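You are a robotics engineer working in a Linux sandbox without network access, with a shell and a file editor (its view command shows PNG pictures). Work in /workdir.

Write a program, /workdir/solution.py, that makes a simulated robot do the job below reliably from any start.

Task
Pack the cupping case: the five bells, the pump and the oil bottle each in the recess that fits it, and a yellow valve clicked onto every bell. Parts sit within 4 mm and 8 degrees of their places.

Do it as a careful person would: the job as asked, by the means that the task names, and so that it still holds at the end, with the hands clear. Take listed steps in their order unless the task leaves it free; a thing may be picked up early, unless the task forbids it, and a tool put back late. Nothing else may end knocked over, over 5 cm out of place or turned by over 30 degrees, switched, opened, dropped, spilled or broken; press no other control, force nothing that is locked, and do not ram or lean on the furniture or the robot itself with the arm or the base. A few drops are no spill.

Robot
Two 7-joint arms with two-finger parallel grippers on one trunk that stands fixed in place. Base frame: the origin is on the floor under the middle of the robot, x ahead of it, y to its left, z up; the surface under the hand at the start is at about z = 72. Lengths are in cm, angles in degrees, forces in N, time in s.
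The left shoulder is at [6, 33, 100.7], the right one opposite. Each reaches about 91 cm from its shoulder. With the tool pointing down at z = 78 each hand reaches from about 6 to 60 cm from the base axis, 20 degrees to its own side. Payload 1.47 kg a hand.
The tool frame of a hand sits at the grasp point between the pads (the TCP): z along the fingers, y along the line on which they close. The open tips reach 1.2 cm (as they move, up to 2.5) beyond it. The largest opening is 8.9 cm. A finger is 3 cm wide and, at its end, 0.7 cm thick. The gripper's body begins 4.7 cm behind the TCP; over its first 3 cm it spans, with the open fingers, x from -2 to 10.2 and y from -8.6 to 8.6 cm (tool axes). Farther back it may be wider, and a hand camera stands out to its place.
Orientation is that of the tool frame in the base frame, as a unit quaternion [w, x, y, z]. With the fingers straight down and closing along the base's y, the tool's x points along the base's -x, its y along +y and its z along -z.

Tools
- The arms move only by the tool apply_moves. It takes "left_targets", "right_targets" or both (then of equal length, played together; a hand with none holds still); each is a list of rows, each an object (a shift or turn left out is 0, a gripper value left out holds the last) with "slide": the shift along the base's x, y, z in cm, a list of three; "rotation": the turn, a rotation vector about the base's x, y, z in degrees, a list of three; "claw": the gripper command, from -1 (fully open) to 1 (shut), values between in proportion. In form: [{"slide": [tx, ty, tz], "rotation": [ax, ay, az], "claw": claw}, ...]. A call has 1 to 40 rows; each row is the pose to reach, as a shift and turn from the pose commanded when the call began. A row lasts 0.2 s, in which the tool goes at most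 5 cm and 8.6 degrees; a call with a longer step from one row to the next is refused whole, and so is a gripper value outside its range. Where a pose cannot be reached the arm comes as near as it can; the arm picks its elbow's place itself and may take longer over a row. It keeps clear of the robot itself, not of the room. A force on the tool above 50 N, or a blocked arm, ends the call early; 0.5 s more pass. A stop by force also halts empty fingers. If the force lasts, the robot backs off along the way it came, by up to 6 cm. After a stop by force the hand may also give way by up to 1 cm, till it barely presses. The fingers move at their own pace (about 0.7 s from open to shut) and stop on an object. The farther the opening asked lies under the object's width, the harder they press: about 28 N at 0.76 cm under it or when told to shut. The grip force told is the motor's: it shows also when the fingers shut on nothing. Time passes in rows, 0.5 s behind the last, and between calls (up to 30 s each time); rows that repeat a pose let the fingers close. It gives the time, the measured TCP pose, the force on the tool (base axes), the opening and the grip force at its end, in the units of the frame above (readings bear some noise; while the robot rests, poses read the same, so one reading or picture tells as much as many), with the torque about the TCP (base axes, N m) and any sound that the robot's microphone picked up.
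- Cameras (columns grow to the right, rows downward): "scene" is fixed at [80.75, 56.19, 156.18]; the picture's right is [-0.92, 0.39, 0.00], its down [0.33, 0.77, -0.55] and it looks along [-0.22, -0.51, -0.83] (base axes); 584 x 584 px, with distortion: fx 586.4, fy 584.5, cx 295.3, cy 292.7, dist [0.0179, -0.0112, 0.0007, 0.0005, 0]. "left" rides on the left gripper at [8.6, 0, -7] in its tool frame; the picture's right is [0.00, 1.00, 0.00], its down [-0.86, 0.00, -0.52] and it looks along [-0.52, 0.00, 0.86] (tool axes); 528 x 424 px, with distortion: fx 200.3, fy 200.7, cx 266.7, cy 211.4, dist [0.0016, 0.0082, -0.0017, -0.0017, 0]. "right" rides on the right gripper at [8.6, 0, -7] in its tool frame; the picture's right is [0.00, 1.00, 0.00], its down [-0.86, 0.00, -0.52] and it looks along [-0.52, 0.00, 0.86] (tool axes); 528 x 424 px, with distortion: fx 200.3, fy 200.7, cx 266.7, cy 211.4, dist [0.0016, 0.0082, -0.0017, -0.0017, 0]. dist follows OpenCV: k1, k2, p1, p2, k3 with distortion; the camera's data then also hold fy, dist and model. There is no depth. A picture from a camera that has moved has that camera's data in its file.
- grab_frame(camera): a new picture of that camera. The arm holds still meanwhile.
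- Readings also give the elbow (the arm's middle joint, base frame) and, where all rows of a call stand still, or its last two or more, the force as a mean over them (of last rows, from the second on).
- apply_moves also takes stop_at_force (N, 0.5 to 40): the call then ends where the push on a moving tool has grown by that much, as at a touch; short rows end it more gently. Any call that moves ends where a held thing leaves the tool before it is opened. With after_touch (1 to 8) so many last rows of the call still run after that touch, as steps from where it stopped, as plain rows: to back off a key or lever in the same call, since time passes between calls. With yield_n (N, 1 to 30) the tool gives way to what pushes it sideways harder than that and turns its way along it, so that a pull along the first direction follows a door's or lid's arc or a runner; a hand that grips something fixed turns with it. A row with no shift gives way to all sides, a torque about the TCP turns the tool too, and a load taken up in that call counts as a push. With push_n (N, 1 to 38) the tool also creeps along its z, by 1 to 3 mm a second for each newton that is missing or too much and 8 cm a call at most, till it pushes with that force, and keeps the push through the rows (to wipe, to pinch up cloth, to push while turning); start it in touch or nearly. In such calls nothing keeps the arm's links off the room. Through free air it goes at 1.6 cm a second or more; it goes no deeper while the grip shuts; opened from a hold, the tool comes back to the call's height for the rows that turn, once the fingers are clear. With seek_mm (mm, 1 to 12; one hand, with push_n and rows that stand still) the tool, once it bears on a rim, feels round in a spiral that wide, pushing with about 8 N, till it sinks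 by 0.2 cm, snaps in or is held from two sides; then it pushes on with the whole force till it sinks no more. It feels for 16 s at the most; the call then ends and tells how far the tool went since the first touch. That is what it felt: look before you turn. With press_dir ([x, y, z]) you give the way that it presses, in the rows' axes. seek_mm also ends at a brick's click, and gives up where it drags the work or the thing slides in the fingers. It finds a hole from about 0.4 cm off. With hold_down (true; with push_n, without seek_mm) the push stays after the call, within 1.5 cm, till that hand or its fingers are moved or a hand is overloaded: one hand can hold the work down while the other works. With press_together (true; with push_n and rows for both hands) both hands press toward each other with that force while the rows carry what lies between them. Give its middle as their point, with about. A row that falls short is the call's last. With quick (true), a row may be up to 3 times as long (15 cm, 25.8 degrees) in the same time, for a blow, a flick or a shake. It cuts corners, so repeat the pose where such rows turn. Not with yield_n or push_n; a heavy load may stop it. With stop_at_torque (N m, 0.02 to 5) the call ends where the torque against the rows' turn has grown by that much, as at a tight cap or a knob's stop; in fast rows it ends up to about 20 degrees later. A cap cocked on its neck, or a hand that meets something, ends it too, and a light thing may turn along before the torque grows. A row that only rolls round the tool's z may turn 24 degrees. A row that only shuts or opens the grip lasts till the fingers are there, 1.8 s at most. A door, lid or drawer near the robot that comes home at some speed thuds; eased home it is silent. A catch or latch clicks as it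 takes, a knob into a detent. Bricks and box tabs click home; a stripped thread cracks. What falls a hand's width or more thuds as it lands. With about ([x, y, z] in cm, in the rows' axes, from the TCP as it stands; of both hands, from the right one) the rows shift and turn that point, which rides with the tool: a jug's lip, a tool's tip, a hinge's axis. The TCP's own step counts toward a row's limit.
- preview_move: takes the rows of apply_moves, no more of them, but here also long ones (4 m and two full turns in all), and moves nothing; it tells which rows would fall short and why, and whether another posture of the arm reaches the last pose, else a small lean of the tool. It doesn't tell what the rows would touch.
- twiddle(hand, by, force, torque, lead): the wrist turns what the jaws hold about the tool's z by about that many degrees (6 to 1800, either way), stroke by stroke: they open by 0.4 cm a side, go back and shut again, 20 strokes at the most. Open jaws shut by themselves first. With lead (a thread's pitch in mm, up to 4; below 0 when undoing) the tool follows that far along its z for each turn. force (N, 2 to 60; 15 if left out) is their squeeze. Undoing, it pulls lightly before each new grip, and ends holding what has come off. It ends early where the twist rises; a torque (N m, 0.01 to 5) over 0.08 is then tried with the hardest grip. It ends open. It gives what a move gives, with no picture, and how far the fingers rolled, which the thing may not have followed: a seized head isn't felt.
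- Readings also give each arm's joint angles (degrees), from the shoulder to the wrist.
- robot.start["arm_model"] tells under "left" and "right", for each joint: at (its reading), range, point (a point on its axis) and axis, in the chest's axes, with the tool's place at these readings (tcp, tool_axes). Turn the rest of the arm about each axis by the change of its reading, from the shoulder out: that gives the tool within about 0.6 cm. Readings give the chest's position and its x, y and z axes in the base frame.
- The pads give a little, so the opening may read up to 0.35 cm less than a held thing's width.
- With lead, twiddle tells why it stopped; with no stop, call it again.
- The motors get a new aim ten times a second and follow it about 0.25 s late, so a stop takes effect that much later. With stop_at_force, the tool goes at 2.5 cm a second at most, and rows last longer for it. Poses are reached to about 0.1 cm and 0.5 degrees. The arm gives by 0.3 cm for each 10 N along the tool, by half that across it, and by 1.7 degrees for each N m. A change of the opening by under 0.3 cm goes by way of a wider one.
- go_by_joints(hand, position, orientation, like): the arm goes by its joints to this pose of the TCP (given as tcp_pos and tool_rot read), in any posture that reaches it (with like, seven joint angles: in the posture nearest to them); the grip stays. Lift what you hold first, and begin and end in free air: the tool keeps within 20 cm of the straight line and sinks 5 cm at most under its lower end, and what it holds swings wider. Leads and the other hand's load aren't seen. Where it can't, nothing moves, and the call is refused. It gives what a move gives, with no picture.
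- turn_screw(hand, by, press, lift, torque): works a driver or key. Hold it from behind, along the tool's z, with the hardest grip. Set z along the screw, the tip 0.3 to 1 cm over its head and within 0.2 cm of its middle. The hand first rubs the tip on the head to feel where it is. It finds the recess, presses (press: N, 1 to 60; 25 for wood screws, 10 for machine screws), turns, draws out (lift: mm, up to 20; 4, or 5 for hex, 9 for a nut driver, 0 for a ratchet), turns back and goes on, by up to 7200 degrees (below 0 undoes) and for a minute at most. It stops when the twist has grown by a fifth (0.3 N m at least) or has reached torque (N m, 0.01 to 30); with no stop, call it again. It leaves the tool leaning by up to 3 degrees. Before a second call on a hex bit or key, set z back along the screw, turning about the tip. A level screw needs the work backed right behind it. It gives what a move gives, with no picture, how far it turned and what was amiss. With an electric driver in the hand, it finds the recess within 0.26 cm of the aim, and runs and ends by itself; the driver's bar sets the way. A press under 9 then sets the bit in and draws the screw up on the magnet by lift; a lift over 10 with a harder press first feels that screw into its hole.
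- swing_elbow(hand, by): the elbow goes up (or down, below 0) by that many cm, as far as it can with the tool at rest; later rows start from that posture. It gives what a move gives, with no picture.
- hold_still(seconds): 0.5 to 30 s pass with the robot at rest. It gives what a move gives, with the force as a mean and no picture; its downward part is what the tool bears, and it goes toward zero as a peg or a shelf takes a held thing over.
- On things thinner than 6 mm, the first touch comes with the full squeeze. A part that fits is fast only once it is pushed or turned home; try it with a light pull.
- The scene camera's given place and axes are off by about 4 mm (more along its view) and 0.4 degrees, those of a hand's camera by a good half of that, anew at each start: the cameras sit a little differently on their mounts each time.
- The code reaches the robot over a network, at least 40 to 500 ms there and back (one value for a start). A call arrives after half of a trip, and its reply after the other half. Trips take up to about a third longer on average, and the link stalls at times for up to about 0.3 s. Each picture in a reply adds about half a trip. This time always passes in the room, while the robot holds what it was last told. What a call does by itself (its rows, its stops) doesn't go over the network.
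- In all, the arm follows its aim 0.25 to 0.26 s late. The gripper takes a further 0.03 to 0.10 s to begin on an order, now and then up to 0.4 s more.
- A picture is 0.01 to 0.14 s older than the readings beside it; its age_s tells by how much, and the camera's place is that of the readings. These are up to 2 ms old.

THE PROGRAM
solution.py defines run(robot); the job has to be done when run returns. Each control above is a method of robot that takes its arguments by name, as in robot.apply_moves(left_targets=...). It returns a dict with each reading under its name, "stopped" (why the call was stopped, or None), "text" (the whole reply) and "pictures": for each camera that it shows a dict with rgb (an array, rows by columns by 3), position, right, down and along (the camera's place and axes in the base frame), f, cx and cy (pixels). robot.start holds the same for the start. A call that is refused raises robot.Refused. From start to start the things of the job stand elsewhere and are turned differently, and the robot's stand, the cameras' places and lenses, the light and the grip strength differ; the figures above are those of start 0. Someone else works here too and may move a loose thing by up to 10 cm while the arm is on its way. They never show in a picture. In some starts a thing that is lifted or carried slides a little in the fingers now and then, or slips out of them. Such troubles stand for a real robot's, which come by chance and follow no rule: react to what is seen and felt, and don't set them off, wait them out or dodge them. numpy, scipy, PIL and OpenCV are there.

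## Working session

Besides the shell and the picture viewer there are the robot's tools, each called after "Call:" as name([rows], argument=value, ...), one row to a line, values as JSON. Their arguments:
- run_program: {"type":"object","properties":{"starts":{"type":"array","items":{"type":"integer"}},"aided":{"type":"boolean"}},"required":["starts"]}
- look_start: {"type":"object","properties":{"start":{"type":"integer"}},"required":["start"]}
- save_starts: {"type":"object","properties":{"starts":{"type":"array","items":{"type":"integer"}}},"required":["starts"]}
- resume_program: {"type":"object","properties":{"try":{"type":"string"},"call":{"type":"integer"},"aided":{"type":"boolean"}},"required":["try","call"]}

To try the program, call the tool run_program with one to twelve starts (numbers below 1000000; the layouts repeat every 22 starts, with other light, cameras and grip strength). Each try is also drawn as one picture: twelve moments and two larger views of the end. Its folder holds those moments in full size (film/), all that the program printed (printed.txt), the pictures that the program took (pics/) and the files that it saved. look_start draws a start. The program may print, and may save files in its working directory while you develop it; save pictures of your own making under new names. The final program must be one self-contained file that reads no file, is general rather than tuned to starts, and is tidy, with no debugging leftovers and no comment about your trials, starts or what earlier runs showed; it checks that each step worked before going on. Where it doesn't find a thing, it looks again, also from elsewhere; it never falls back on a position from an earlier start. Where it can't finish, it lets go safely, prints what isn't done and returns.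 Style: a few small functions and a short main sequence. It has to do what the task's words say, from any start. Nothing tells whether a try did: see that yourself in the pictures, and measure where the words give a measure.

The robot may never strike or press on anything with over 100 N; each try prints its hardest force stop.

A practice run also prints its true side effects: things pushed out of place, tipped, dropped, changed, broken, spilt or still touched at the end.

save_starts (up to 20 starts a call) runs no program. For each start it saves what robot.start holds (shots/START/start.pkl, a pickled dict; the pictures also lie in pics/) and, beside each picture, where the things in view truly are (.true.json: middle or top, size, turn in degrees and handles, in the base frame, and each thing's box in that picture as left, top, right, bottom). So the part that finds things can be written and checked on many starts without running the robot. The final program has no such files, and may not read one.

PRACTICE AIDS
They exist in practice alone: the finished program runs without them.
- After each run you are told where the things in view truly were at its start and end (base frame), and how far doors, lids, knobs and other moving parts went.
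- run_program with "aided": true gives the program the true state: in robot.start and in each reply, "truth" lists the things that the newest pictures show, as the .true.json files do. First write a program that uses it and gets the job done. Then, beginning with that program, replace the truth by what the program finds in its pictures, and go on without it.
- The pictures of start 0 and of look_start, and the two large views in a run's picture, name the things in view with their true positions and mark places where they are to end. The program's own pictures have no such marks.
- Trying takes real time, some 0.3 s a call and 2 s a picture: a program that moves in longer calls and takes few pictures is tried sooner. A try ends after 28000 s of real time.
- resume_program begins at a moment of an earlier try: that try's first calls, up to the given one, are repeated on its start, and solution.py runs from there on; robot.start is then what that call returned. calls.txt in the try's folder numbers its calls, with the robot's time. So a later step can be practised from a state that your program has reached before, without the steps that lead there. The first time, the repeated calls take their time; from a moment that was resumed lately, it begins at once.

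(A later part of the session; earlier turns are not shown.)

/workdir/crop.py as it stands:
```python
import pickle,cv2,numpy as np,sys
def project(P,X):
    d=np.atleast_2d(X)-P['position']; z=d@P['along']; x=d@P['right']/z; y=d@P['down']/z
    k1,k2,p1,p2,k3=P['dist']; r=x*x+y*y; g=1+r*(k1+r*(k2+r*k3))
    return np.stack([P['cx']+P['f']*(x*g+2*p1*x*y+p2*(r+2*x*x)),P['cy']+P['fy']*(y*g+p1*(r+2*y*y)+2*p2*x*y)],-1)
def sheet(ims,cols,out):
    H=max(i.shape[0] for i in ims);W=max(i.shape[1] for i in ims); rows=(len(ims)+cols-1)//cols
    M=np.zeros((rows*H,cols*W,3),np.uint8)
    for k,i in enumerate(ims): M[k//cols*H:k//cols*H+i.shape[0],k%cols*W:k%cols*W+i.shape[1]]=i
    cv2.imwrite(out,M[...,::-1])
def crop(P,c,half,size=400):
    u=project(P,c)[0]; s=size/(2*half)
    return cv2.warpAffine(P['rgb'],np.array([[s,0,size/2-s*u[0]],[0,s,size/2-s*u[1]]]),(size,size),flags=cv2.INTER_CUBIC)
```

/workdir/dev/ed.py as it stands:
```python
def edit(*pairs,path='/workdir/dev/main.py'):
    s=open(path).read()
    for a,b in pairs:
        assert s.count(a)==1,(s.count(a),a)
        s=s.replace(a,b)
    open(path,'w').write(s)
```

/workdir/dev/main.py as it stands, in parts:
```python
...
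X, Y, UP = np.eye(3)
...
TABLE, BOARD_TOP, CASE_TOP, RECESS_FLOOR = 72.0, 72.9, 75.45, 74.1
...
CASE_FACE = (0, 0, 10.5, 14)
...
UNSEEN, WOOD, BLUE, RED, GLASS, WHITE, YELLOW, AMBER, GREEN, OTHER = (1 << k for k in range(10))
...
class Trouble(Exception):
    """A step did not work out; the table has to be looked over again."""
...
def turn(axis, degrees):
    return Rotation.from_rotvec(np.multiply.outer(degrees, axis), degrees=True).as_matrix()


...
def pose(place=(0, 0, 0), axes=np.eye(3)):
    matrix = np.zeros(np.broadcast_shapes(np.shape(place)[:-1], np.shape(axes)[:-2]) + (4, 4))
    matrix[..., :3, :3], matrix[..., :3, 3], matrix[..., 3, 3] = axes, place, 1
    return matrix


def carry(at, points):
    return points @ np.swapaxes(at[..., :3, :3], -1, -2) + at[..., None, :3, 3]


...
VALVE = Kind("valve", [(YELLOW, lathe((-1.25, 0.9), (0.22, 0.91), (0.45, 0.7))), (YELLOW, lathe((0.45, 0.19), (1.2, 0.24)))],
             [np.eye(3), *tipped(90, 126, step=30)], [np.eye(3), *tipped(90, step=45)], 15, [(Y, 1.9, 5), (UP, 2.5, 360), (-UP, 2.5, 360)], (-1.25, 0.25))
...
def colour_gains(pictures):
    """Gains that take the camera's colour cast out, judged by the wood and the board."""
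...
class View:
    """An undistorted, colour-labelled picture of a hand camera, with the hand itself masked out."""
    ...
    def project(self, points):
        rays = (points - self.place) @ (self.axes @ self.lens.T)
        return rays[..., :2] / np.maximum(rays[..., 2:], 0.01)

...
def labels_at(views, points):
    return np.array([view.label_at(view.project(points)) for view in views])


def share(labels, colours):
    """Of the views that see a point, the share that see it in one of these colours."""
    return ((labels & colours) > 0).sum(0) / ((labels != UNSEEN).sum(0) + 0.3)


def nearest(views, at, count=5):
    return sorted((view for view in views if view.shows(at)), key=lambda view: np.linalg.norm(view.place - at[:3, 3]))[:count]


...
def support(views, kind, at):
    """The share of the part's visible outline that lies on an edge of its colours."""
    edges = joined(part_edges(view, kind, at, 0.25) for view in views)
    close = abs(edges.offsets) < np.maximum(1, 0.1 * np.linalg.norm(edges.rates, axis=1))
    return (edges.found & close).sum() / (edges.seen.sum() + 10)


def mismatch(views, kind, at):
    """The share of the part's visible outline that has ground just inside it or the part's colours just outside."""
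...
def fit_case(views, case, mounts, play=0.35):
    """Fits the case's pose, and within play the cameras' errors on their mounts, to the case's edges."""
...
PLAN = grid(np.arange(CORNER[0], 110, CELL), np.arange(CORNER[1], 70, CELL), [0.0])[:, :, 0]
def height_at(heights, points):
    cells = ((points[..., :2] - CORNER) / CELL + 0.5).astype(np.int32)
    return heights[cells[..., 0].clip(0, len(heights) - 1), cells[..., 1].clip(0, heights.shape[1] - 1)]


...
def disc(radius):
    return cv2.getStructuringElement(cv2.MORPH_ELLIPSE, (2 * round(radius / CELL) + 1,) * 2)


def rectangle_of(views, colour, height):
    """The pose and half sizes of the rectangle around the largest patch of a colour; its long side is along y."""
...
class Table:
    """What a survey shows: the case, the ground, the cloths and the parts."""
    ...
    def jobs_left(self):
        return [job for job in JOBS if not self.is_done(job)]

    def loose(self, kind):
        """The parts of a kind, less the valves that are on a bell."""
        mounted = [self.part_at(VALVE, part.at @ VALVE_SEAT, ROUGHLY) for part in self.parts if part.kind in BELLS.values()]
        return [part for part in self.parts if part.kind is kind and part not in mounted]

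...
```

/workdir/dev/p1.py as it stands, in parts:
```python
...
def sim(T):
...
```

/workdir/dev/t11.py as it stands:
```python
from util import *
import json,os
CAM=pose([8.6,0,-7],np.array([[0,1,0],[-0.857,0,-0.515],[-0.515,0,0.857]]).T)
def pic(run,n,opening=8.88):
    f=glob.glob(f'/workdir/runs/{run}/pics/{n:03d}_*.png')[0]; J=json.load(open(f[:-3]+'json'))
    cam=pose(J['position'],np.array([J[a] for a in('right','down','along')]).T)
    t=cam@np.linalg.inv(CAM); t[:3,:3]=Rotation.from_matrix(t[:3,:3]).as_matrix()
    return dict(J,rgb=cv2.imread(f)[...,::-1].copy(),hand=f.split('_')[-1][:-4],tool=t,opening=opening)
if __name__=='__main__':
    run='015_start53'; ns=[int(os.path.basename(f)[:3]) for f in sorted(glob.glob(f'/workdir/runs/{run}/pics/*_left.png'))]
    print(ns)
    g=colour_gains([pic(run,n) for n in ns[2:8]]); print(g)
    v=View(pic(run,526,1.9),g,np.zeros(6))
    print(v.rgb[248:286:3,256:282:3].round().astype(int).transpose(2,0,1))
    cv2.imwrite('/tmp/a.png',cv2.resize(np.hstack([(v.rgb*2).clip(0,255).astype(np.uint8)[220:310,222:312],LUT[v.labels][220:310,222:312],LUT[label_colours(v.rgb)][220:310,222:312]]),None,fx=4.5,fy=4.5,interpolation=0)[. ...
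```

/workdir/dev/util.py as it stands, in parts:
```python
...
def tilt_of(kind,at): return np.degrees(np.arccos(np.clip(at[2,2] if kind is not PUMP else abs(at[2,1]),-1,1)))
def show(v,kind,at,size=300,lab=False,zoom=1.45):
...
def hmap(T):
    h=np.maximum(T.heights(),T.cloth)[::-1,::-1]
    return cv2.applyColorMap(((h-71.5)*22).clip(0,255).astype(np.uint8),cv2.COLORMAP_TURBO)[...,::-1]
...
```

View /workdir/v/stops.png

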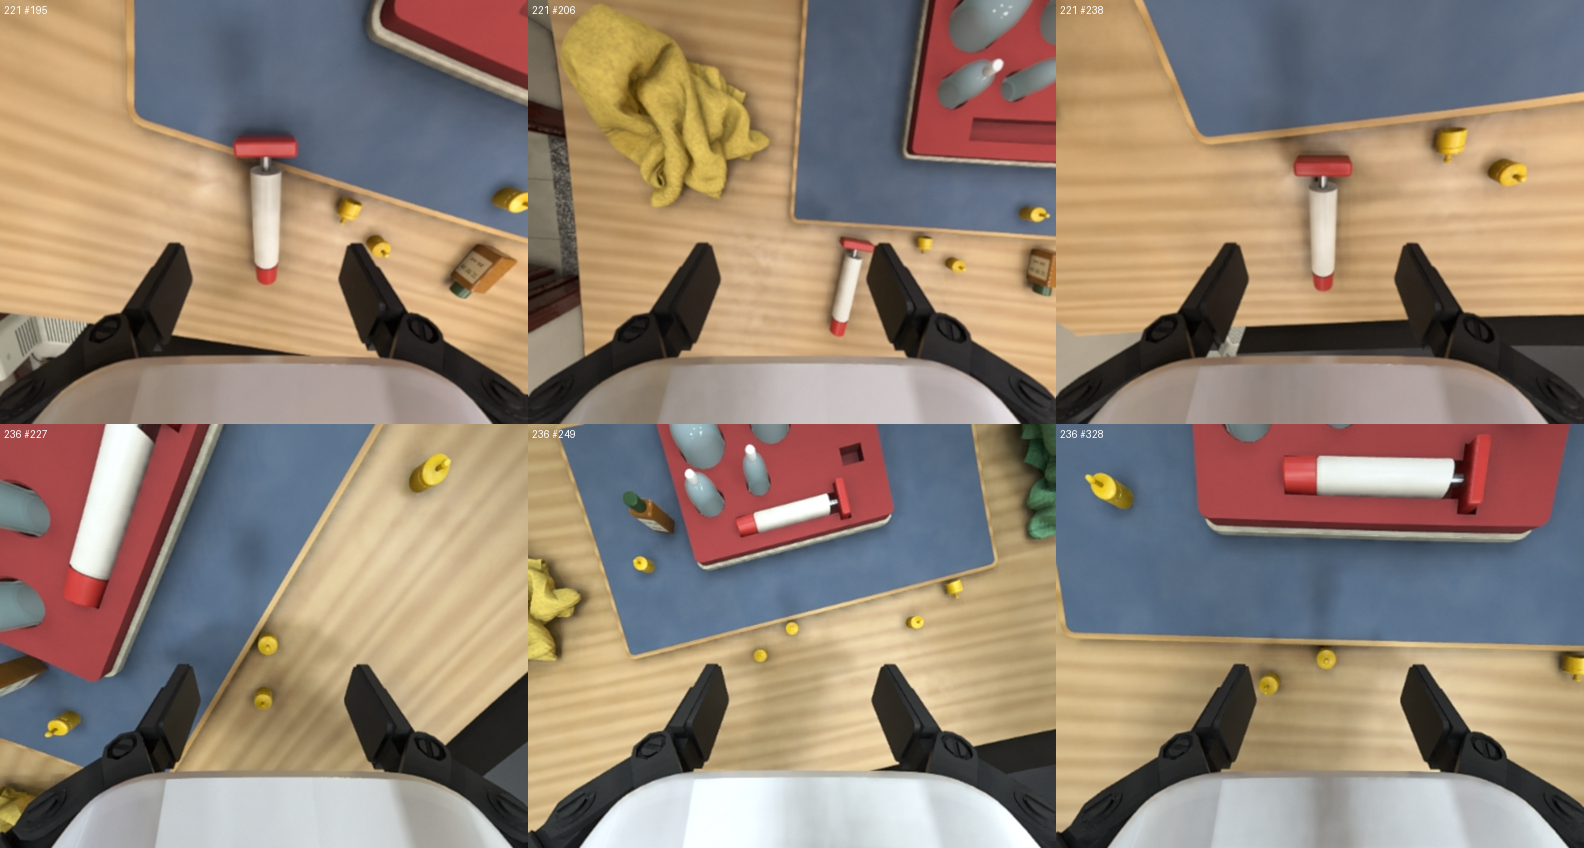

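```bash
cd /workdir; cat dev/util.py | head -50; cat dev/t17.py; cat dev/p1.py
```

```text
import sys,pickle,glob,time; sys.path[:0]=['/workdir/dev','/workdir']
import numpy as np,cv2
from crop import sheet
import main as M
from main import *
np.set_printoptions(precision=2,suppress=True,linewidth=170,legacy='1.25')
PAL={1:(0,0,0),2:(190,150,100),4:(40,60,160),8:(200,0,0),16:(0,220,220),32:(255,255,255),64:(255,255,0),128:(255,120,0),256:(0,160,0),512:(255,0,255)}
LUT=np.zeros((1025,3),np.uint8)
for k,v in PAL.items(): LUT[k]=v
STARTS=(0,3,4,6,9,11,17,18,27,31,36,37)
def load(s): return pickle.load(open(f'/workdir/runs/007_start{s}/log.pkl','rb'))
def mkviews(L):
    g={cam:colour_gains([P for P in L if P['cam']==cam and P['tag'] in('survey','case')]) for cam in('left','right')}
    V=[]
    for P in L:
        if P['cam']=='scene': continue
        v=View(dict(P,hand=P['cam'],tool=pose(*P['tool']),opening=P['width']),g[P['cam']],np.zeros(6)); v.tag=P['tag']; V.append(v)
    C=[v for v in V if v.tag in ('survey','case')]
    case,m,n=fit_case(C,rectangle_of(C,RED,CASE_TOP)[0],{'left':np.zeros(6),'right':np.zeros(6)})
    G=ground_heights(C,case)
    for v in V: v.mount(m[v.hand]); v.ground=G
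    return V,C,case
def truths(L):
    T={}
    for P in L:
        for t in P['truth']: T[(t['name'],tuple(t.get('centre',[0])))]=t
    return list(T.values())
def kind_of(t):
    n=t['name']
    return BELLS[t['size'][0]] if 'bell' in n else VALVE if 'valve' in n else BOTTLE if 'bottle' in n else PUMP if 'pump' in n else None
def tilt_of(kind,at): return np.degrees(np.arccos(np.clip(at[2,2] if kind is not PUMP else abs(at[2,1]),-1,1)))
def show(v,kind,at,size=300,lab=False,zoom=1.45):
    c=at[:3,3]; H=np.ptp(kind.points,axis=0).max()
    u=v.project(c); k=size/(zoom*H*200/((c-v.place)@v.axes[:,2])); A=np.array([[k,0,size/2-k*u[0]],[0,k,size/2-k*u[1]]])
    im=cv2.warpAffine(v.rgb.clip(0,255).astype(np.uint8),A,(size,size),flags=cv2.INTER_CUBIC) if not lab else cv2.warpAffine(LUT[v.labels],A,(size,size),flags=0)
    for col,p,n in outlines(v,kind,at):
        e=find_edges(v,p,n,2,col)
        for q,o,ff,nn in zip(v.project(p),e.offsets,e.found,n):
            cv2.circle(im,tuple(((A@[*q,1])*8).round().astype(int)),8,(255,0,255) if not lab else (128,0,128),-1,16,3)
            if ff: cv2.circle(im,tuple(((A@[*(q+o*nn),1])*8).round().astype(int)),6,(0,255,0),-1,16,3)
    return im
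def hmap(T):
    h=np.maximum(T.heights(),T.cloth)[::-1,::-1]
    return cv2.applyColorMap(((h-71.5)*22).clip(0,255).astype(np.uint8),cv2.COLORMAP_TURBO)[...,::-1]
KN={k.name:k for k in [*BELLS.values(),VALVE,BOTTLE,PUMP]}
@cache
def gr(run): return pickle.load(open(glob.glob(f'/workdir/runs/{run}/views/ground.pkl')[0],'rb'))[1]
def rv(run,n):
    P=pickle.load(open(glob.glob(f'/workdir/runs/{run}/views/%03d.pkl'%n)[0],'rb')); v=View(P,P['gains'],P['mount'],gr(run)); v.truth=P['truth']; v.tool=P['tool']; return v
def img(v): return v.rgb.clip(0,255).astype(np.uint8)
# regression of the whole survey on stored runs
from util import *
import os
E=[]; S=[]
for d in sorted(glob.glob('/workdir/runs/%s_*'%(sys.argv[2] if len(sys.argv)>2 else '01[0-8]')))[int(sys.argv[1])::2]:
    run=os.path.basename(d); fs=sorted(glob.glob(d+'/views/table*.pkl'))
    for f in fs if run[:3] not in('014',) else fs[1:]:
        n=int(f[-7:-4]); V,case=sv(run,n); TT={}
        for v in V:
            for t in v.truth or []:
                if 'centre' in t and kind_of(t): TT[t['name'],tuple(np.round(np.array(t['centre'])/1.).astype(int))]=t
        if not TT: continue
        T=Table(V,case); notes=[]
        for p in T.parts:
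            t=min([t for t in TT.values() if kind_of(t) is p.kind],key=lambda t:np.linalg.norm(t['centre']-p.at[:3,3])); e=np.linalg.norm(t['centre']-p.at[:3,3]); tl=tilt_of(p.kind,p.at)
            if e>.35 or abs(tl-t['tilt'])>(5 if p.at[2,3]>80 else 10): notes.append('%s %s e%.2f t%.0f/%s s%.2f'%(p.kind.name,p.at[:3,3],e,tl,t['tilt'],p.score))
            if p.kind is VALVE: S.append((p.score,p.at[2,3]>80,tl if t['tilt']<3 else 0,p.at[2,3]-t['centre'][2]))
        if len(T.parts)!=12 or notes: print(run,n,len(T.parts),notes,flush=True)
S=np.array(S); print('loose',np.percentile(S[S[:,1]==0,0],[0,2,10,50]),'on',np.percentile(S[S[:,1]==1,0],[0,2,10,50]),'lean',np.percentile(S[S[:,1]==1,2],[50,90,98,100]),'dz',np.percentile(S[S[:,1]==1,3],[0,50,98,100]))
from util import *
def sim(T):
    def go(part,job):
        for k in range(4):
            t0=time.time(); m=plan(ARMS,T,part,job,0)
            if not m: print(part.kind.name,'NO PLAN',part.at[:3,3],tilt_of(part.kind,part.at)); return False
            sk=turn_vector(m.start[:3,:3]@part.at[:3,:3].T); 
            print('%-8s%4d %s w%.1f'%(part.kind.name[:8],tilt_of(part.kind,part.at),m.arm.hand[0],m.width),desc(m.arm.hand,m.start@m.grasp),'->',desc(m.arm.hand,m.end@m.grasp),'' if m.job else 'STAGE','SKEW' if m.start[:3,2]@part.at[:3,2]<.999 else '','%.1fs'%(time.time()-t0))
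            part.at=T.goal(job) if m.job else m.end
            if m.job or not job: return True
    for p in T.stranded(): go(p,None)
    for job in JOBS:
        if T.goal(job) is None or T.is_done(job): continue
        for part in sorted(T.loose(job.kind),key=lambda p:-p.at[2,2]):
            if go(part,job): break
for a in sys.argv[1:]:
    r,n=a.split(':'); print(a); sim(tb(r,int(n)))
```

```bash
cd /workdir/dev; sed -n 50,100p util.py; cat > t18.py <<'E'
# first survey of unaided runs, offline: what was found, and is there a plan for each job in order
from t11 import *
def first(run,skip=0):
    fs=sorted(glob.glob(f'/workdir/runs/{run}/pics/*.png')); ns=[int(os.path.basename(f)[:3]) for f in fs if not os.path.basename(f).startswith('000')]
    P=[pic(run,n) for n in ns[1:13]]
    V=[]
    for k in (0,6):
        g=colour_gains(P[k:k+6]); V+=[View(p,g,np.zeros(6)) for p in P[k:k+6]]
    rough,mounts=rectangle_of(V,RED,CASE_TOP)[0],{'left':np.zeros(6),'right':np.zeros(6)}
    case=max((fit_case(V,s,mounts,0.001) for s in (rough,rough@pose(axes=turn(UP,180)))),key=lambda f:f[2])[0]
    case,mounts,_=fit_case(V,case,mounts)
    return Table(V,case),V
if __name__=='__main__':
    T,V=first(sys.argv[1])
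    for p in T.parts: print(p.kind.name,p.at[:3,3],round(tilt_of(p.kind,p.at)),round(p.score,2))
    src=open('p1.py').read().split('for a in sys.argv')[0]; exec(src); sim(T)
E
python t18.py 021_start236
```

```text
def img(v): return v.rgb.clip(0,255).astype(np.uint8)
def rh(run,n):
    k,tool,held=pickle.load(open(glob.glob(f'/workdir/runs/{run}/views/held%03d.pkl'%n)[0],'rb')); return KN[k],tool,held
def sv(run,n):
    """views, case and table pickle of the survey that ended with picture n"""
    d=glob.glob(f'/workdir/runs/{run}/views')[0]
    P=[pickle.load(open(d+'/%03d.pkl'%k,'rb')) for k in range(n-11,n+1)]
    case,ground,cloth,parts=pickle.load(open(d+'/table%03d.pkl'%n,'rb'))
    V=[]
    for h in('left','right'):
        ps=[p for p in P if p['hand']==h]; g=colour_gains(ps)
        for p in ps: v=View(p,g,np.zeros(6),ground); v.truth=p['truth']; V.append(v)
    case,m,_=fit_case(V,case,{'left':np.zeros(6),'right':np.zeros(6)})
    return V,case
def tb(run,n):
    case,ground,cloth,parts=pickle.load(open(glob.glob(f'/workdir/runs/{run}/views/table%03d.pkl'%n)[0],'rb'))
    T=Table.__new__(Table); T.case,T.ground,T.cloth=case,ground,cloth; T.floor=cv2.erode(ground,disc(.25)); T.parts=[]
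    for k,at in parts:
        p=Part.__new__(Part); p.kind,p.at,p.views,p.score=KN[k],at,[],1; T.parts.append(p)
    return T
ARMS=[SimpleNamespace(hand=h,can_reach=lambda s:True) for h in SHOULDERS]
def desc(h,t): return '[%5.1f %5.1f %4.1f] ti%4d ro%3d tw%4d re%5.1f'%(*t[:3,3],np.degrees(np.arctan2(t[2,0],-t[2,2])),np.degrees(np.arcsin(t[2,1])),M.twist_of(h,t),reach_of(h,t))
5.1 cm bell [52.1   6.93 76.08] 0 0.87
5.8 cm bell [ 57.78 -21.83  76.2 ] 0 0.84
3.0 cm bell [ 75.8  -20.46  76.07] 0 0.83
valve [42.42 15.15 73.25] 0 0.81
3.7 cm bell [ 68.5  -20.85  76.08] 0 0.8
4.4 cm bell [78.25 32.14 76.12] 1 0.78
valve [41.5  -8.95 73.25] 0 0.76
valve [45.2   9.48 73.25] 0 0.68
pump [39.49 25.71 73.31] 1 0.58
valve [ 44.75 -15.74  72.9 ] 90 0.49
5.8 cm b   0 l w5.7 [ 57.7 -21.7 77.2] ti  24 ro  0 tw -13 re 57.6 -> [ 71.5  15.0 78.3] ti  25 ro  0 tw   0 re 49.8   1.1s
5.1 cm b   0 r w5.0 [ 52.1   6.9 77.4] ti  30 ro  0 tw  19 re 41.8 -> [ 72.1   5.5 78.6] ti  29 ro  0 tw   0 re 56.6   1.1s
4.4 cm b   0 l w4.3 [ 78.3  32.1 77.5] ti  24 ro  0 tw   0 re 54.4 -> [ 72.3  -3.4 78.7] ti  25 ro  0 tw  -1 re 57.6   0.6s
3.7 cm b   0 r w3.6 [ 68.2 -20.9 77.4] ti  25 ro  0 tw  -1 re 45.3 -> [ 64.2  15.8 78.6] ti  24 ro  0 tw  -9 re 58.1   1.1s
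3.0 cm b   0 r w2.9 [ 76.2 -20.5 77.3] ti  20 ro  0 tw -10 re 55.4 -> [ 65.6   9.2 78.6] ti  19 ro  0 tw  -5 re 57.0   0.9s
pump       1 r w2.5 [ 39.8  24.6 75.4] ti   0 ro  0 tw  47 re 59.6 -> [ 60.3   4.3 78.1] ti   0 ro  0 tw  55 re 58.3   0.2s
valve      0 l w1.9 [ 45.3   9.3 75.2] ti  14 ro  0 tw -28 re 32.8 -> [ 71.8  14.9 82.6] ti  15 ro  0 tw   0 re 54.6   1.4s
valve      0 l w1.9 [ 41.6  -9.1 75.2] ti  15 ro  0 tw   6 re 41.2 -> [ 72.4   5.5 82.6] ti  15 ro  0 tw  -7 re 58.2   1.3s
valve      0 r w1.9 [ 42.4  15.1 75.2] ti  20 ro  0 tw   7 re 44.4 -> [ 72.2  -3.4 82.6] ti  19 ro  0 tw   5 re 56.8   1.2s
valve     90 l w1.9 [ 43.5 -15.9 74.8] ti  60 ro  0 tw  58 re 47.8 -> [ 65.5  17.7 82.0] ti -29 ro  0 tw  74 re 58.3   4.8s
```

```bash
cd /workdir/dev; cat > t19.py <<'E'
from t18 import *
T,V=first(sys.argv[1])
print(rectangle_of(V,BLUE,BOARD_TOP),T.case[:3,3])
m=share(labels_at(V,PLAN+BOARD_TOP*UP),BLUE)[::-1,::-1]
top=np.hstack([hmap(T),np.dstack([(m*255).astype(np.uint8)]*3)])
ims=[np.hstack([cv2.resize(img(v),(280,225)),cv2.resize(LUT[v.labels],(280,225),interpolation=0)]) for v in V]
rows=[np.hstack(ims[k:k+2]) for k in range(0,6,2)]
cv2.imwrite('/workdir/v/a.png',np.vstack([top]+rows)[...,::-1])
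E
python t19.py 021_start236
```

```text
(array([[ 0.  ,  1.  ,  0.  , 63.5 ],
       [-1.  ,  0.  ,  0.  , -7.88],
       [ 0.  ,  0.  ,  1.  , 72.9 ],
       [ 0.  ,  0.  ,  0.  ,  1.  ]]), array([14.12, 16.  ])) [67.49  6.05 75.45]
```

View /workdir/v/a.png

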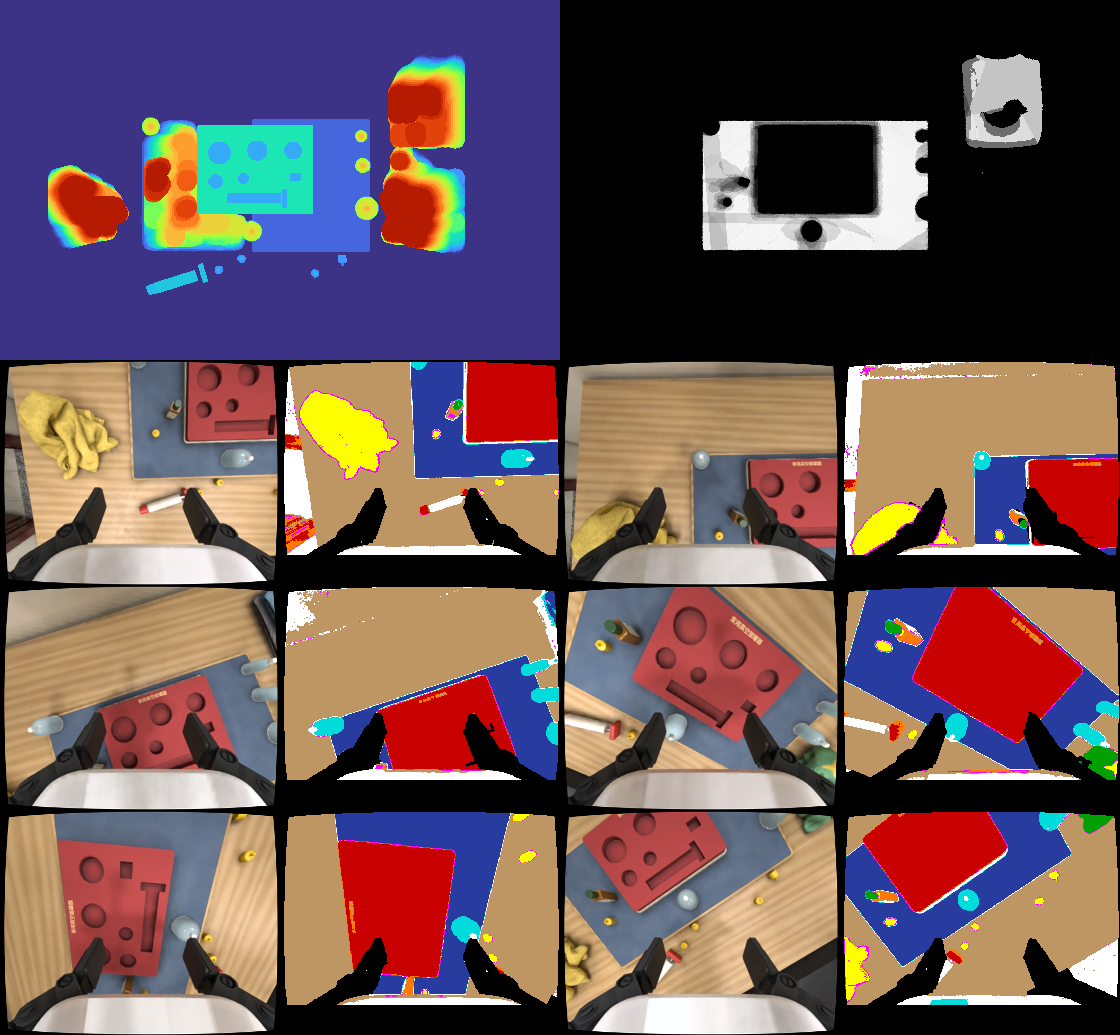

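```bash
cd /workdir/dev; cp main.py main_v20.py; cat ed.py; python - <<'E'
from ed import edit
edit(('''def rectangle_of(views, colour, height):
    """The pose and half sizes of the rectangle around the largest patch of a colour; its long side is along y."""
    mask = share(labels_at(views, PLAN + height * UP), colour) > 0.5
    patches, count = ndimage.label(cv2.morphologyEx(mask.astype(np.uint8), cv2.MORPH_OPEN, disc(0.25)))
    if not count:
''','''def rectangle_of(views, colour, height, bridge=False):
    """The pose and half sizes of the rectangle around the largest patch of a colour, with its long side along y.

    Patches that touch the bridge (a mask of the plan) count as one.
    """
    mask = ndimage.binary_opening(share(labels_at(views, PLAN + height * UP), colour) > 0.5, disc(0.25))
    patches = ndimage.label(mask | bridge)[0] * mask
    if not mask.any():
'''),
('''    board, half = rectangle_of(views, BLUE, BOARD_TOP)
''','''    around_case = (abs(carry(np.linalg.inv(case), PLAN)[..., :2]) < np.add(CASE_FACE[2:], 3)).all(2)
    board, half = rectangle_of(views, BLUE, BOARD_TOP, around_case)
'''),
('''    for part in sorted(table.loose(job.kind), key=lambda part: -part.at[2, 2]):
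''','''    if not table.loose(job.kind):
        raise Trouble(f"no loose {job.kind.name} is in sight")
    for part in sorted(table.loose(job.kind), key=lambda part: -part.at[2, 2]):
'''),
('''"""Does one job, if a part for it is in sight and there is a way."""''','''"""Does one job, if there is a way to it."""'''))
E
cat > t20.py <<'E'
# all surveys of unaided runs, offline
from t11 import *
def surveys(run):
    fs=[f for f in sorted(glob.glob(f'/workdir/runs/{run}/pics/*.json')) if not os.path.basename(f).startswith('000')]
    ns=[int(os.path.basename(f)[:3]) for f in fs]; hs=''.join(os.path.basename(f)[4] for f in fs)
    for k in range(len(ns)-11):
        if hs[k:k+12]=='l'*6+'r'*6 and max(np.diff(ns[k:k+12]))<=7: yield ns[k:k+12]
def table(run,ns):
    P=[pic(run,n) for n in ns]; V=[]
    for k in (0,6):
        g=colour_gains(P[k:k+6]); V+=[View(p,g,np.zeros(6)) for p in P[k:k+6]]
    rough,mounts=rectangle_of(V,RED,CASE_TOP)[0],{'left':np.zeros(6),'right':np.zeros(6)}
    case=max((fit_case(V,s,mounts,0.001) for s in (rough,rough@pose(axes=turn(UP,180)))),key=lambda f:f[2])[0]
    case,mounts,_=fit_case(V,case,mounts)
    return Table(V,case),V
if __name__=='__main__':
  for d in sorted(glob.glob('/workdir/runs/%s_*'%sys.argv[2]))[int(sys.argv[1])::2]:
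    run=os.path.basename(d)
    for ns in surveys(run):
        T,V=table(run,ns); b=PLAN[T.ground>72.5]-T.case[:3,3]; c=PLAN[T.cloth>0]-T.case[:3,3]
        odd=['%s%s t%.0f'%(p.kind.name,p.at[:3,3].round(1),tilt_of(p.kind,p.at)) for p in T.parts if ns[0]>40 and tilt_of(p.kind,p.at)>4 and abs(p.at-T.case)[1,3]<14 and abs(p.at-T.case)[0,3]<10]
        print(run,ns[0],'n',len(T.parts),'left',len(T.jobs_left()),'min s%.2f'%min(p.score for p in T.parts),'board',b.min(0)[:2].round(1),b.max(0)[:2].round(1),'cloth near',abs(c[:,1]).min().round(1),odd or '',flush=True)
E
nproc; (OMP_NUM_THREADS=1 python t20.py 0 '02[01]' > /tmp/a0.txt 2>&1 &) ; OMP_NUM_THREADS=1 timeout 560 python t20.py 1 '02[01]' > /tmp/a1.txt 2>&1; sort /tmp/a0.txt /tmp/a1.txt
```

```text
def edit(*pairs,path='/workdir/dev/main.py'):
    s=open(path).read()
    for a,b in pairs:
        assert s.count(a)==1,(s.count(a),a)
        s=s.replace(a,b)
    open(path,'w').write(s)
2
020_start220 12 n 12 left 12 min s0.58 board [-20.5 -28.5] [12.5 28.7] cloth near 31.0 
020_start220 385 n 12 left 0 min s0.67 board [-20.8 -28.6] [12.7 28.7] cloth near 30.7 
020_start222 12 n 12 left 12 min s0.57 board [-20.5 -28.6] [12.5 28.7] cloth near 31.3 
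020_start222 448 n 12 left 0 min s0.67 board [-20.5 -28.6] [12.5 28.7] cloth near 31.6 
020_start223 12 n 12 left 12 min s0.63 board [-20.5 -28.5] [12.5 28.7] cloth near 31.5 
020_start223 174 n 12 left 10 min s0.62 board [-20.5 -28.5] [12.7 28.7] cloth near 30.5 
020_start223 505 n 12 left 0 min s0.65 board [-20.5 -28.5] [12.5 28.7] cloth near 30.5 
020_start224 12 n 12 left 12 min s0.50 board [-20.5 -28.5] [12.7 28.7] cloth near 19.0 
020_start224 442 n 12 left 0 min s0.69 board [-20.6 -28.5] [12.4 28.7] cloth near 31.8 
020_start225 12 n 12 left 12 min s0.69 board [-20.5 -28.5] [12.7 28.7] cloth near 31.0 
020_start225 230 n 12 left 7 min s0.73 board [-20.5 -28.5] [12.5 28.5] cloth near 31.3 
020_start225 444 n 12 left 0 min s0.68 board [-20.6 -28.5] [12.4 28.5] cloth near 30.8 
020_start226 12 n 12 left 12 min s0.63 board [-20.7 -28.6] [12.5 28.7] cloth near 31.2 
020_start226 429 n 12 left 1 min s0.65 board [-20.7 -28.8] [12.5 28.7] cloth near 30.9 
020_start226 528 n 12 left 0 min s0.66 board [-20.7 -28.6] [12.5 28.7] cloth near 29.3 
020_start226 98 n 11 left 11 min s0.71 board [-20.7 -28.6] [12.5 28.7] cloth near 30.3 
020_start227 12 n 12 left 12 min s0.39 board [-20.5 -28.5] [12.5 28.5] cloth near 31.0 
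020_start227 374 n 12 left 0 min s0.72 board [-20.5 -28.5] [12.5 28.7] cloth near 31.5 
020_start228 12 n 12 left 12 min s0.75 board [-20.5 -28.5] [12.5 28.5] cloth near 31.0 
020_start228 372 n 12 left 0 min s0.69 board [-20.5 -28.5] [12.7 28.8] cloth near 31.5 
020_start229 12 n 12 left 12 min s0.57 board [-20.5 -28.6] [12.5 28.7] cloth near 30.8 
020_start229 441 n 12 left 0 min s0.67 board [-20.5 -28.5] [12.5 28.7] cloth near 30.8 
020_start230 12 n 12 left 12 min s0.76 board [-20.5 -28.5] [12.7 28.8] cloth near 31.2 
020_start230 464 n 12 left 0 min s0.68 board [-20.6 -28.7] [12.7 28.5] cloth near 30.7 
020_start230 53 n 12 left 12 min s0.60 board [-20.6 -28.5] [12.7 28.5] cloth near 31.7 
020_start231 12 n 12 left 12 min s0.64 board [-20.5 -28.5] [12.5 28.5] cloth near 27.2 
020_start231 463 n 12 left 0 min s0.75 board [-20.5 -28.5] [12.5 28.7] cloth near 30.0 
020_start231 85 n 12 left 12 min s0.67 board [-20.5 -28.5] [12.5 28.7] cloth near 31.0 
021_start221 12 n 12 left 12 min s0.46 board [-20.5 -28.6] [12.5 28.7] cloth near 31.3 
021_start221 206 n 12 left 7 min s0.52 board [-20.5 -28.6] [12.5 28.7] cloth near 31.3 
021_start221 417 n 12 left 0 min s0.67 board [-20.5 -28.6] [12.5 28.7] cloth near 30.3 
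021_start232 12 n 12 left 12 min s0.69 board [-20.5 -28.5] [12.5 28.5] cloth near 31.2 
021_start232 433 n 12 left 0 min s0.61 board [-20.5 -28.5] [12.7 28.5] cloth near 31.0 
021_start233 12 n 12 left 12 min s0.72 board [-20.7 -28.7] [12.5 28.5] cloth near 31.0 
021_start233 229 n 12 left 7 min s0.64 board [-20.5 -28.5] [12.5 28.5] cloth near 31.5 
021_start233 436 n 12 left 0 min s0.64 board [-20.5 -28.5] [12.5 28.5] cloth near 30.0 
021_start234 12 n 12 left 12 min s0.67 board [-20.5 -28.6] [12.7 28.7] cloth near 31.1 
021_start234 410 n 12 left 0 min s0.72 board [-20.6 -28.8] [12.7 28.7] cloth near 31.3 
021_start235 12 n 12 left 12 min s0.56 board [-20.5 -28.5] [12.5 28.5] cloth near 31.0 
021_start235 423 n 12 left 0 min s0.71 board [-20.6 -28.5] [12.7 28.7] cloth near 30.3 
021_start236 12 n 12 left 12 min s0.49 board [-20.5 -28.6] [12.5 28.7] cloth near 31.1 
021_start236 239 n 12 left 6 min s0.53 board [-20.5 -28.6] [12.5 28.7] cloth near 30.9 
021_start236 435 n 12 left 0 min s0.69 board [-20.5 -28.5] [12.5 28.7] cloth near 30.5 
021_start237 12 n 12 left 12 min s0.59 board [-20.5 -28.6] [12.7 28.7] cloth near 31.4 
021_start237 298 n 12 left 5 min s0.48 board [-20.5 -28.6] [12.5 28.4] cloth near 30.4 
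021_start237 458 n 12 left 0 min s0.67 board [-20.5 -28.6] [12.5 28.4] cloth near 30.6 
021_start238 12 n 11 left 12 min s0.45 board [-20.5 -28.5] [12.7 28.7] cloth near 31.2 
021_start238 438 n 12 left 1 min s0.69 board [-20.6 -28.5] [12.7 28.5] cloth near 30.8 
021_start238 477 n 12 left 0 min s0.65 board [-20.6 -28.6] [12.7 28.7] cloth near 30.6 
021_start239 12 n 12 left 12 min s0.56 board [-20.5 -28.5] [12.5 28.5] cloth near 31.7 
021_start239 308 n 12 left 5 min s0.43 board [-20.7 -28.5] [12.5 28.5] cloth near 30.2 
021_start239 456 n 12 left 0 min s0.58 board [-20.7 -28.5] [12.5 28.5] cloth near 30.3 
021_start240 12 n 12 left 12 min s0.68 board [-20.5 -28.5] [12.5 28.5] cloth near 31.3 
021_start240 178 n 12 left 8 min s0.71 board [-20.5 -28.8] [12.5 28.5] cloth near 30.5 ['3.0 cm bell[60.3  9.5 75.8] t97']
021_start240 437 n 12 left 0 min s0.53 board [-20.5 -28.5] [12.5 28.8] cloth near 30.7 
021_start241 12 n 12 left 12 min s0.57 board [-20.5 -28.5] [12.5 28.5] cloth near 31.2 
021_start241 444 n 12 left 0 min s0.63 board [-20.7 -28.5] [12.5 28.5] cloth near 31.3 
```

```bash
cd /workdir/dev; cat > t21.py <<'E'
from t20 import *
rows=[]
for a in sys.argv[1:]:
    run,n,x,y,z=a.split(':'); ns=next(s for s in surveys(run) if s[0]==int(n)); T,V=table(run,ns); print(a)
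    for p in T.parts: print('  ',p.kind.name,p.at[:3,3],round(tilt_of(p.kind,p.at)),round(p.score,2))
    at=pose([float(x),float(y),float(z)]); near=nearest(V,at); print(len(near),height_at(T.cloth,at[:3,3]))
    ims=[]
    for v in near[:4]:
        u=v.project(at[:3,3]); A=np.array([[3,0,90-3*u[0]],[0,3,90-3*u[1]]])
        ims+=[cv2.warpAffine(img(v),A,(180,180),flags=cv2.INTER_CUBIC),cv2.warpAffine(LUT[v.labels],A,(180,180),flags=0)]
    ims+=[np.zeros((180,180,3),np.uint8)]*(8-len(ims)); rows.append(np.hstack(ims))
cv2.imwrite('/workdir/v/a.png',np.vstack(rows)[...,::-1])
E
python t21.py 021_start238:12:66.7:-35.5:72.9 020_start226:98:61.1:-35.6:73 020_start227:12:38.4:4.3:73.2 020_start224:12:82:-24:75.8
```

```text
021_start238:12:66.7:-35.5:72.9
   5.8 cm bell [ 66.03 -24.84  76.08] 0 0.88
   5.1 cm bell [56.93 23.22 76.07] 0 0.85
   4.4 cm bell [78.9  22.94 76.07] 0 0.8
   3.0 cm bell [ 47.37 -17.89  76.07] 0 0.78
   pump [47.66 14.78 74.22] 1 0.75
   valve [ 39.09 -12.65  73.25] 0 0.7
   oil bottle [76.12 16.67 76.1 ] 0 0.69
   3.7 cm bell [40.85 -3.87 73.7 ] 91 0.69
   valve [83.5   4.43 72.9 ] 90 0.68
   valve [43.56 -7.37 72.9 ] 90 0.61
   valve [36.22 -4.22 73.25] 0 0.45
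4 0.0
020_start226:98:61.1:-35.6:73
   5.8 cm bell [71.59  4.93 77.3 ] 1 0.95
   5.1 cm bell [69.51 -5.57 78.63] 0 0.86
   4.4 cm bell [71.96 17.69 76.07] 0 0.85
   3.7 cm bell [48.36 -9.42 76.07] 0 0.83
   valve [ 64.85 -31.68  74.15] 0 0.81
   3.0 cm bell [ 85.57 -26.5   73.44] 91 0.78
   oil bottle [54.46 15.85 76.1 ] 0 0.77
   valve [ 63.66 -25.62  74.15] 0 0.75
   pump [43.76 10.45 73.88] 11 0.75
   valve [40.25 -3.02 73.25] 0 0.73
   valve [ 55.07 -24.91  74.15] 0 0.71
3 82.25
020_start227:12:38.4:4.3:73.2
   4.4 cm bell [56.75 31.08 76.07] 0 0.88
   3.7 cm bell [50.48 -5.58 76.08] 0 0.87
   5.1 cm bell [49.66 30.6  76.07] 0 0.83
   valve [70.11 26.99 74.15] 0 0.83
   valve [47.15 22.91 74.15] 0 0.81
   5.8 cm bell [ 43.25 -14.04  75.63] 10 0.81
   3.0 cm bell [ 70.82 -13.84  76.07] 0 0.81
   valve [42.08 -3.01 73.36] 2 0.78
   oil bottle [79.26 34.38 76.1 ] 0 0.72
   valve [53.91  1.53 74.15] 0 0.67
   pump [38.45  4.27 73.29] 2 0.64
   valve [ 70.83 -18.6   74.15] 0 0.39
5 0.0
020_start224:12:82:-24:75.8
   3.0 cm bell [ 51.01 -18.1   76.07] 0 0.91
   valve [41.61  6.08 73.25] 0 0.86
   4.4 cm bell [69.04 18.17 76.08] 0 0.85
   5.8 cm bell [ 82.02 -24.03  75.77] 14 0.84
   5.1 cm bell [58.51 23.83 76.07] 0 0.84
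   3.7 cm bell [37.67 -3.65 75.17] 0 0.78
   oil bottle [50.54 12.29 76.1 ] 0 0.76
   pump [79.59 22.03 74.18] 0 0.74
   valve [54.36  4.32 74.15] 0 0.69
   valve [ 58.57 -24.28  74.15] 0 0.69
   valve [ 68.66 -28.65  74.15] 0 0.64
   valve [ 55.05 -35.96  72.9 ] 126 0.5
3 0.0
```

View /workdir/v/a.png

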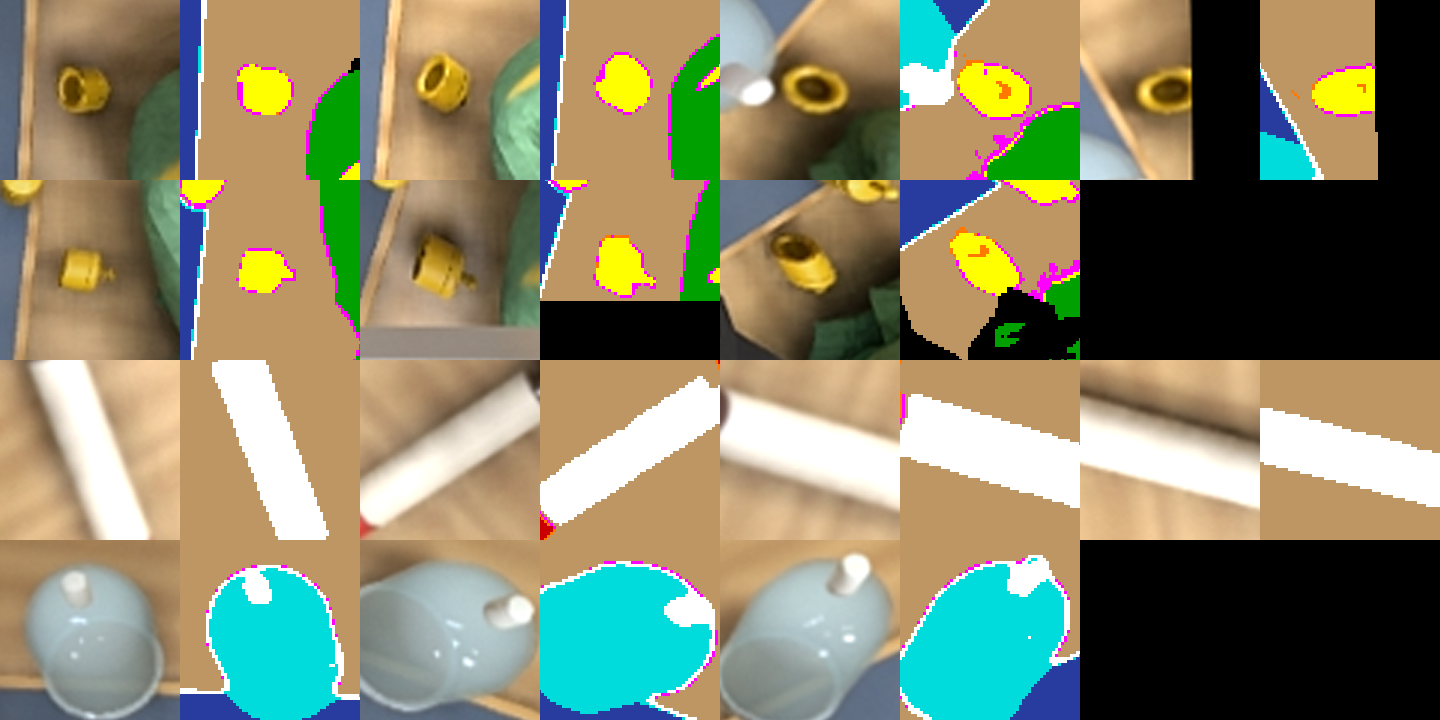

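```bash
cd /workdir/dev; cat > t22.py <<'E'
from t20 import *
run,n,x,y,z=sys.argv[1].split(':'); ns=next(s for s in surveys(run) if s[0]==int(n)); tgt=np.array([float(x),float(y),float(z)])
f=M.interpretations; C=[]
def g(views,kind,start,floor):
    r=f(views,kind,start,floor)
    if np.linalg.norm(start[:3,3]-tgt)<2.5 and kind is VALVE: C.extend((p,start) for p in r)
    return r
M.interpretations=g
p0=M.peaks
def pk(points,score,*a):
    r=list(p0(points,score,*a)); 
    if a[1]==1.8: print('seeds',np.array(r)); s=ndimage.gaussian_filter(score,a[0]/.5,mode='constant'); print('score near',s[np.linalg.norm(points-tgt,axis=-1)<1.2].max())
    return r
M.peaks=pk
T,V=table(run,ns)
C.sort(key=lambda c:-c[0].score)
for p,s in C[:8]: print(p.at[:3,3],p.at[:3,2],'score %.2f sup %.2f mis %.2f'%(p.score,support(p.views,VALVE,p.at),mismatch(p.views,VALVE,p.at)),len(p.views))
if C:
    rows=[np.hstack([show(v,VALVE,p.at,220,zoom=1.8) for v in p.views]) for p,s in C[:2]]
    cv2.imwrite('/workdir/v/a.png',np.vstack(rows)[...,::-1])
E
python t22.py 021_start238:12:66.7:-35.5:72.9
```

```text
seeds [[ 83.     4.05  73.25]
 [ 39.   -12.45  72.75]
 [ 44.    -7.45  73.25]
 [ 66.5  -34.95  73.25]
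 [ 36.    -3.95  73.25]
 [ 40.   -11.95  74.25]
 [ 37.5   -3.95  74.25]
 [ 45.    -6.95  74.75]
 [ 55.    23.05  81.25]
 [ 55.5   24.05  79.75]
 [ 82.     4.05  74.75]
 [ 57.    23.05  80.75]]
score near 0.8505661446775096
[ 66.87 -35.55  72.9 ] [ 0.26 -0.77 -0.59] score 0.33 sup 0.57 mis 0.21 4
[ 66.66 -35.49  72.9 ] [-0.35 -0.73 -0.59] score 0.32 sup 0.60 mis 0.24 4
[ 66.86 -35.5   72.89] [ 0.19 -0.77 -0.61] score 0.30 sup 0.63 mis 0.22 4
[ 67.   -34.98  72.9 ] [ 0.55  0.59 -0.59] score 0.28 sup 0.55 mis 0.24 4
[ 66.49 -35.41  72.9 ] [-0.59 -0.55 -0.59] score 0.26 sup 0.56 mis 0.26 4
[ 66.6  -35.58  72.85] [-0.34 -0.75 -0.57] score 0.25 sup 0.56 mis 0.19 4
[ 66.76 -34.87  72.9 ] [0.02 1.   0.  ] score 0.25 sup 0.59 mis 0.30 4
[ 66.69 -35.55  72.9 ] [-0.11 -0.8  -0.59] score 0.23 sup 0.53 mis 0.25 4
```

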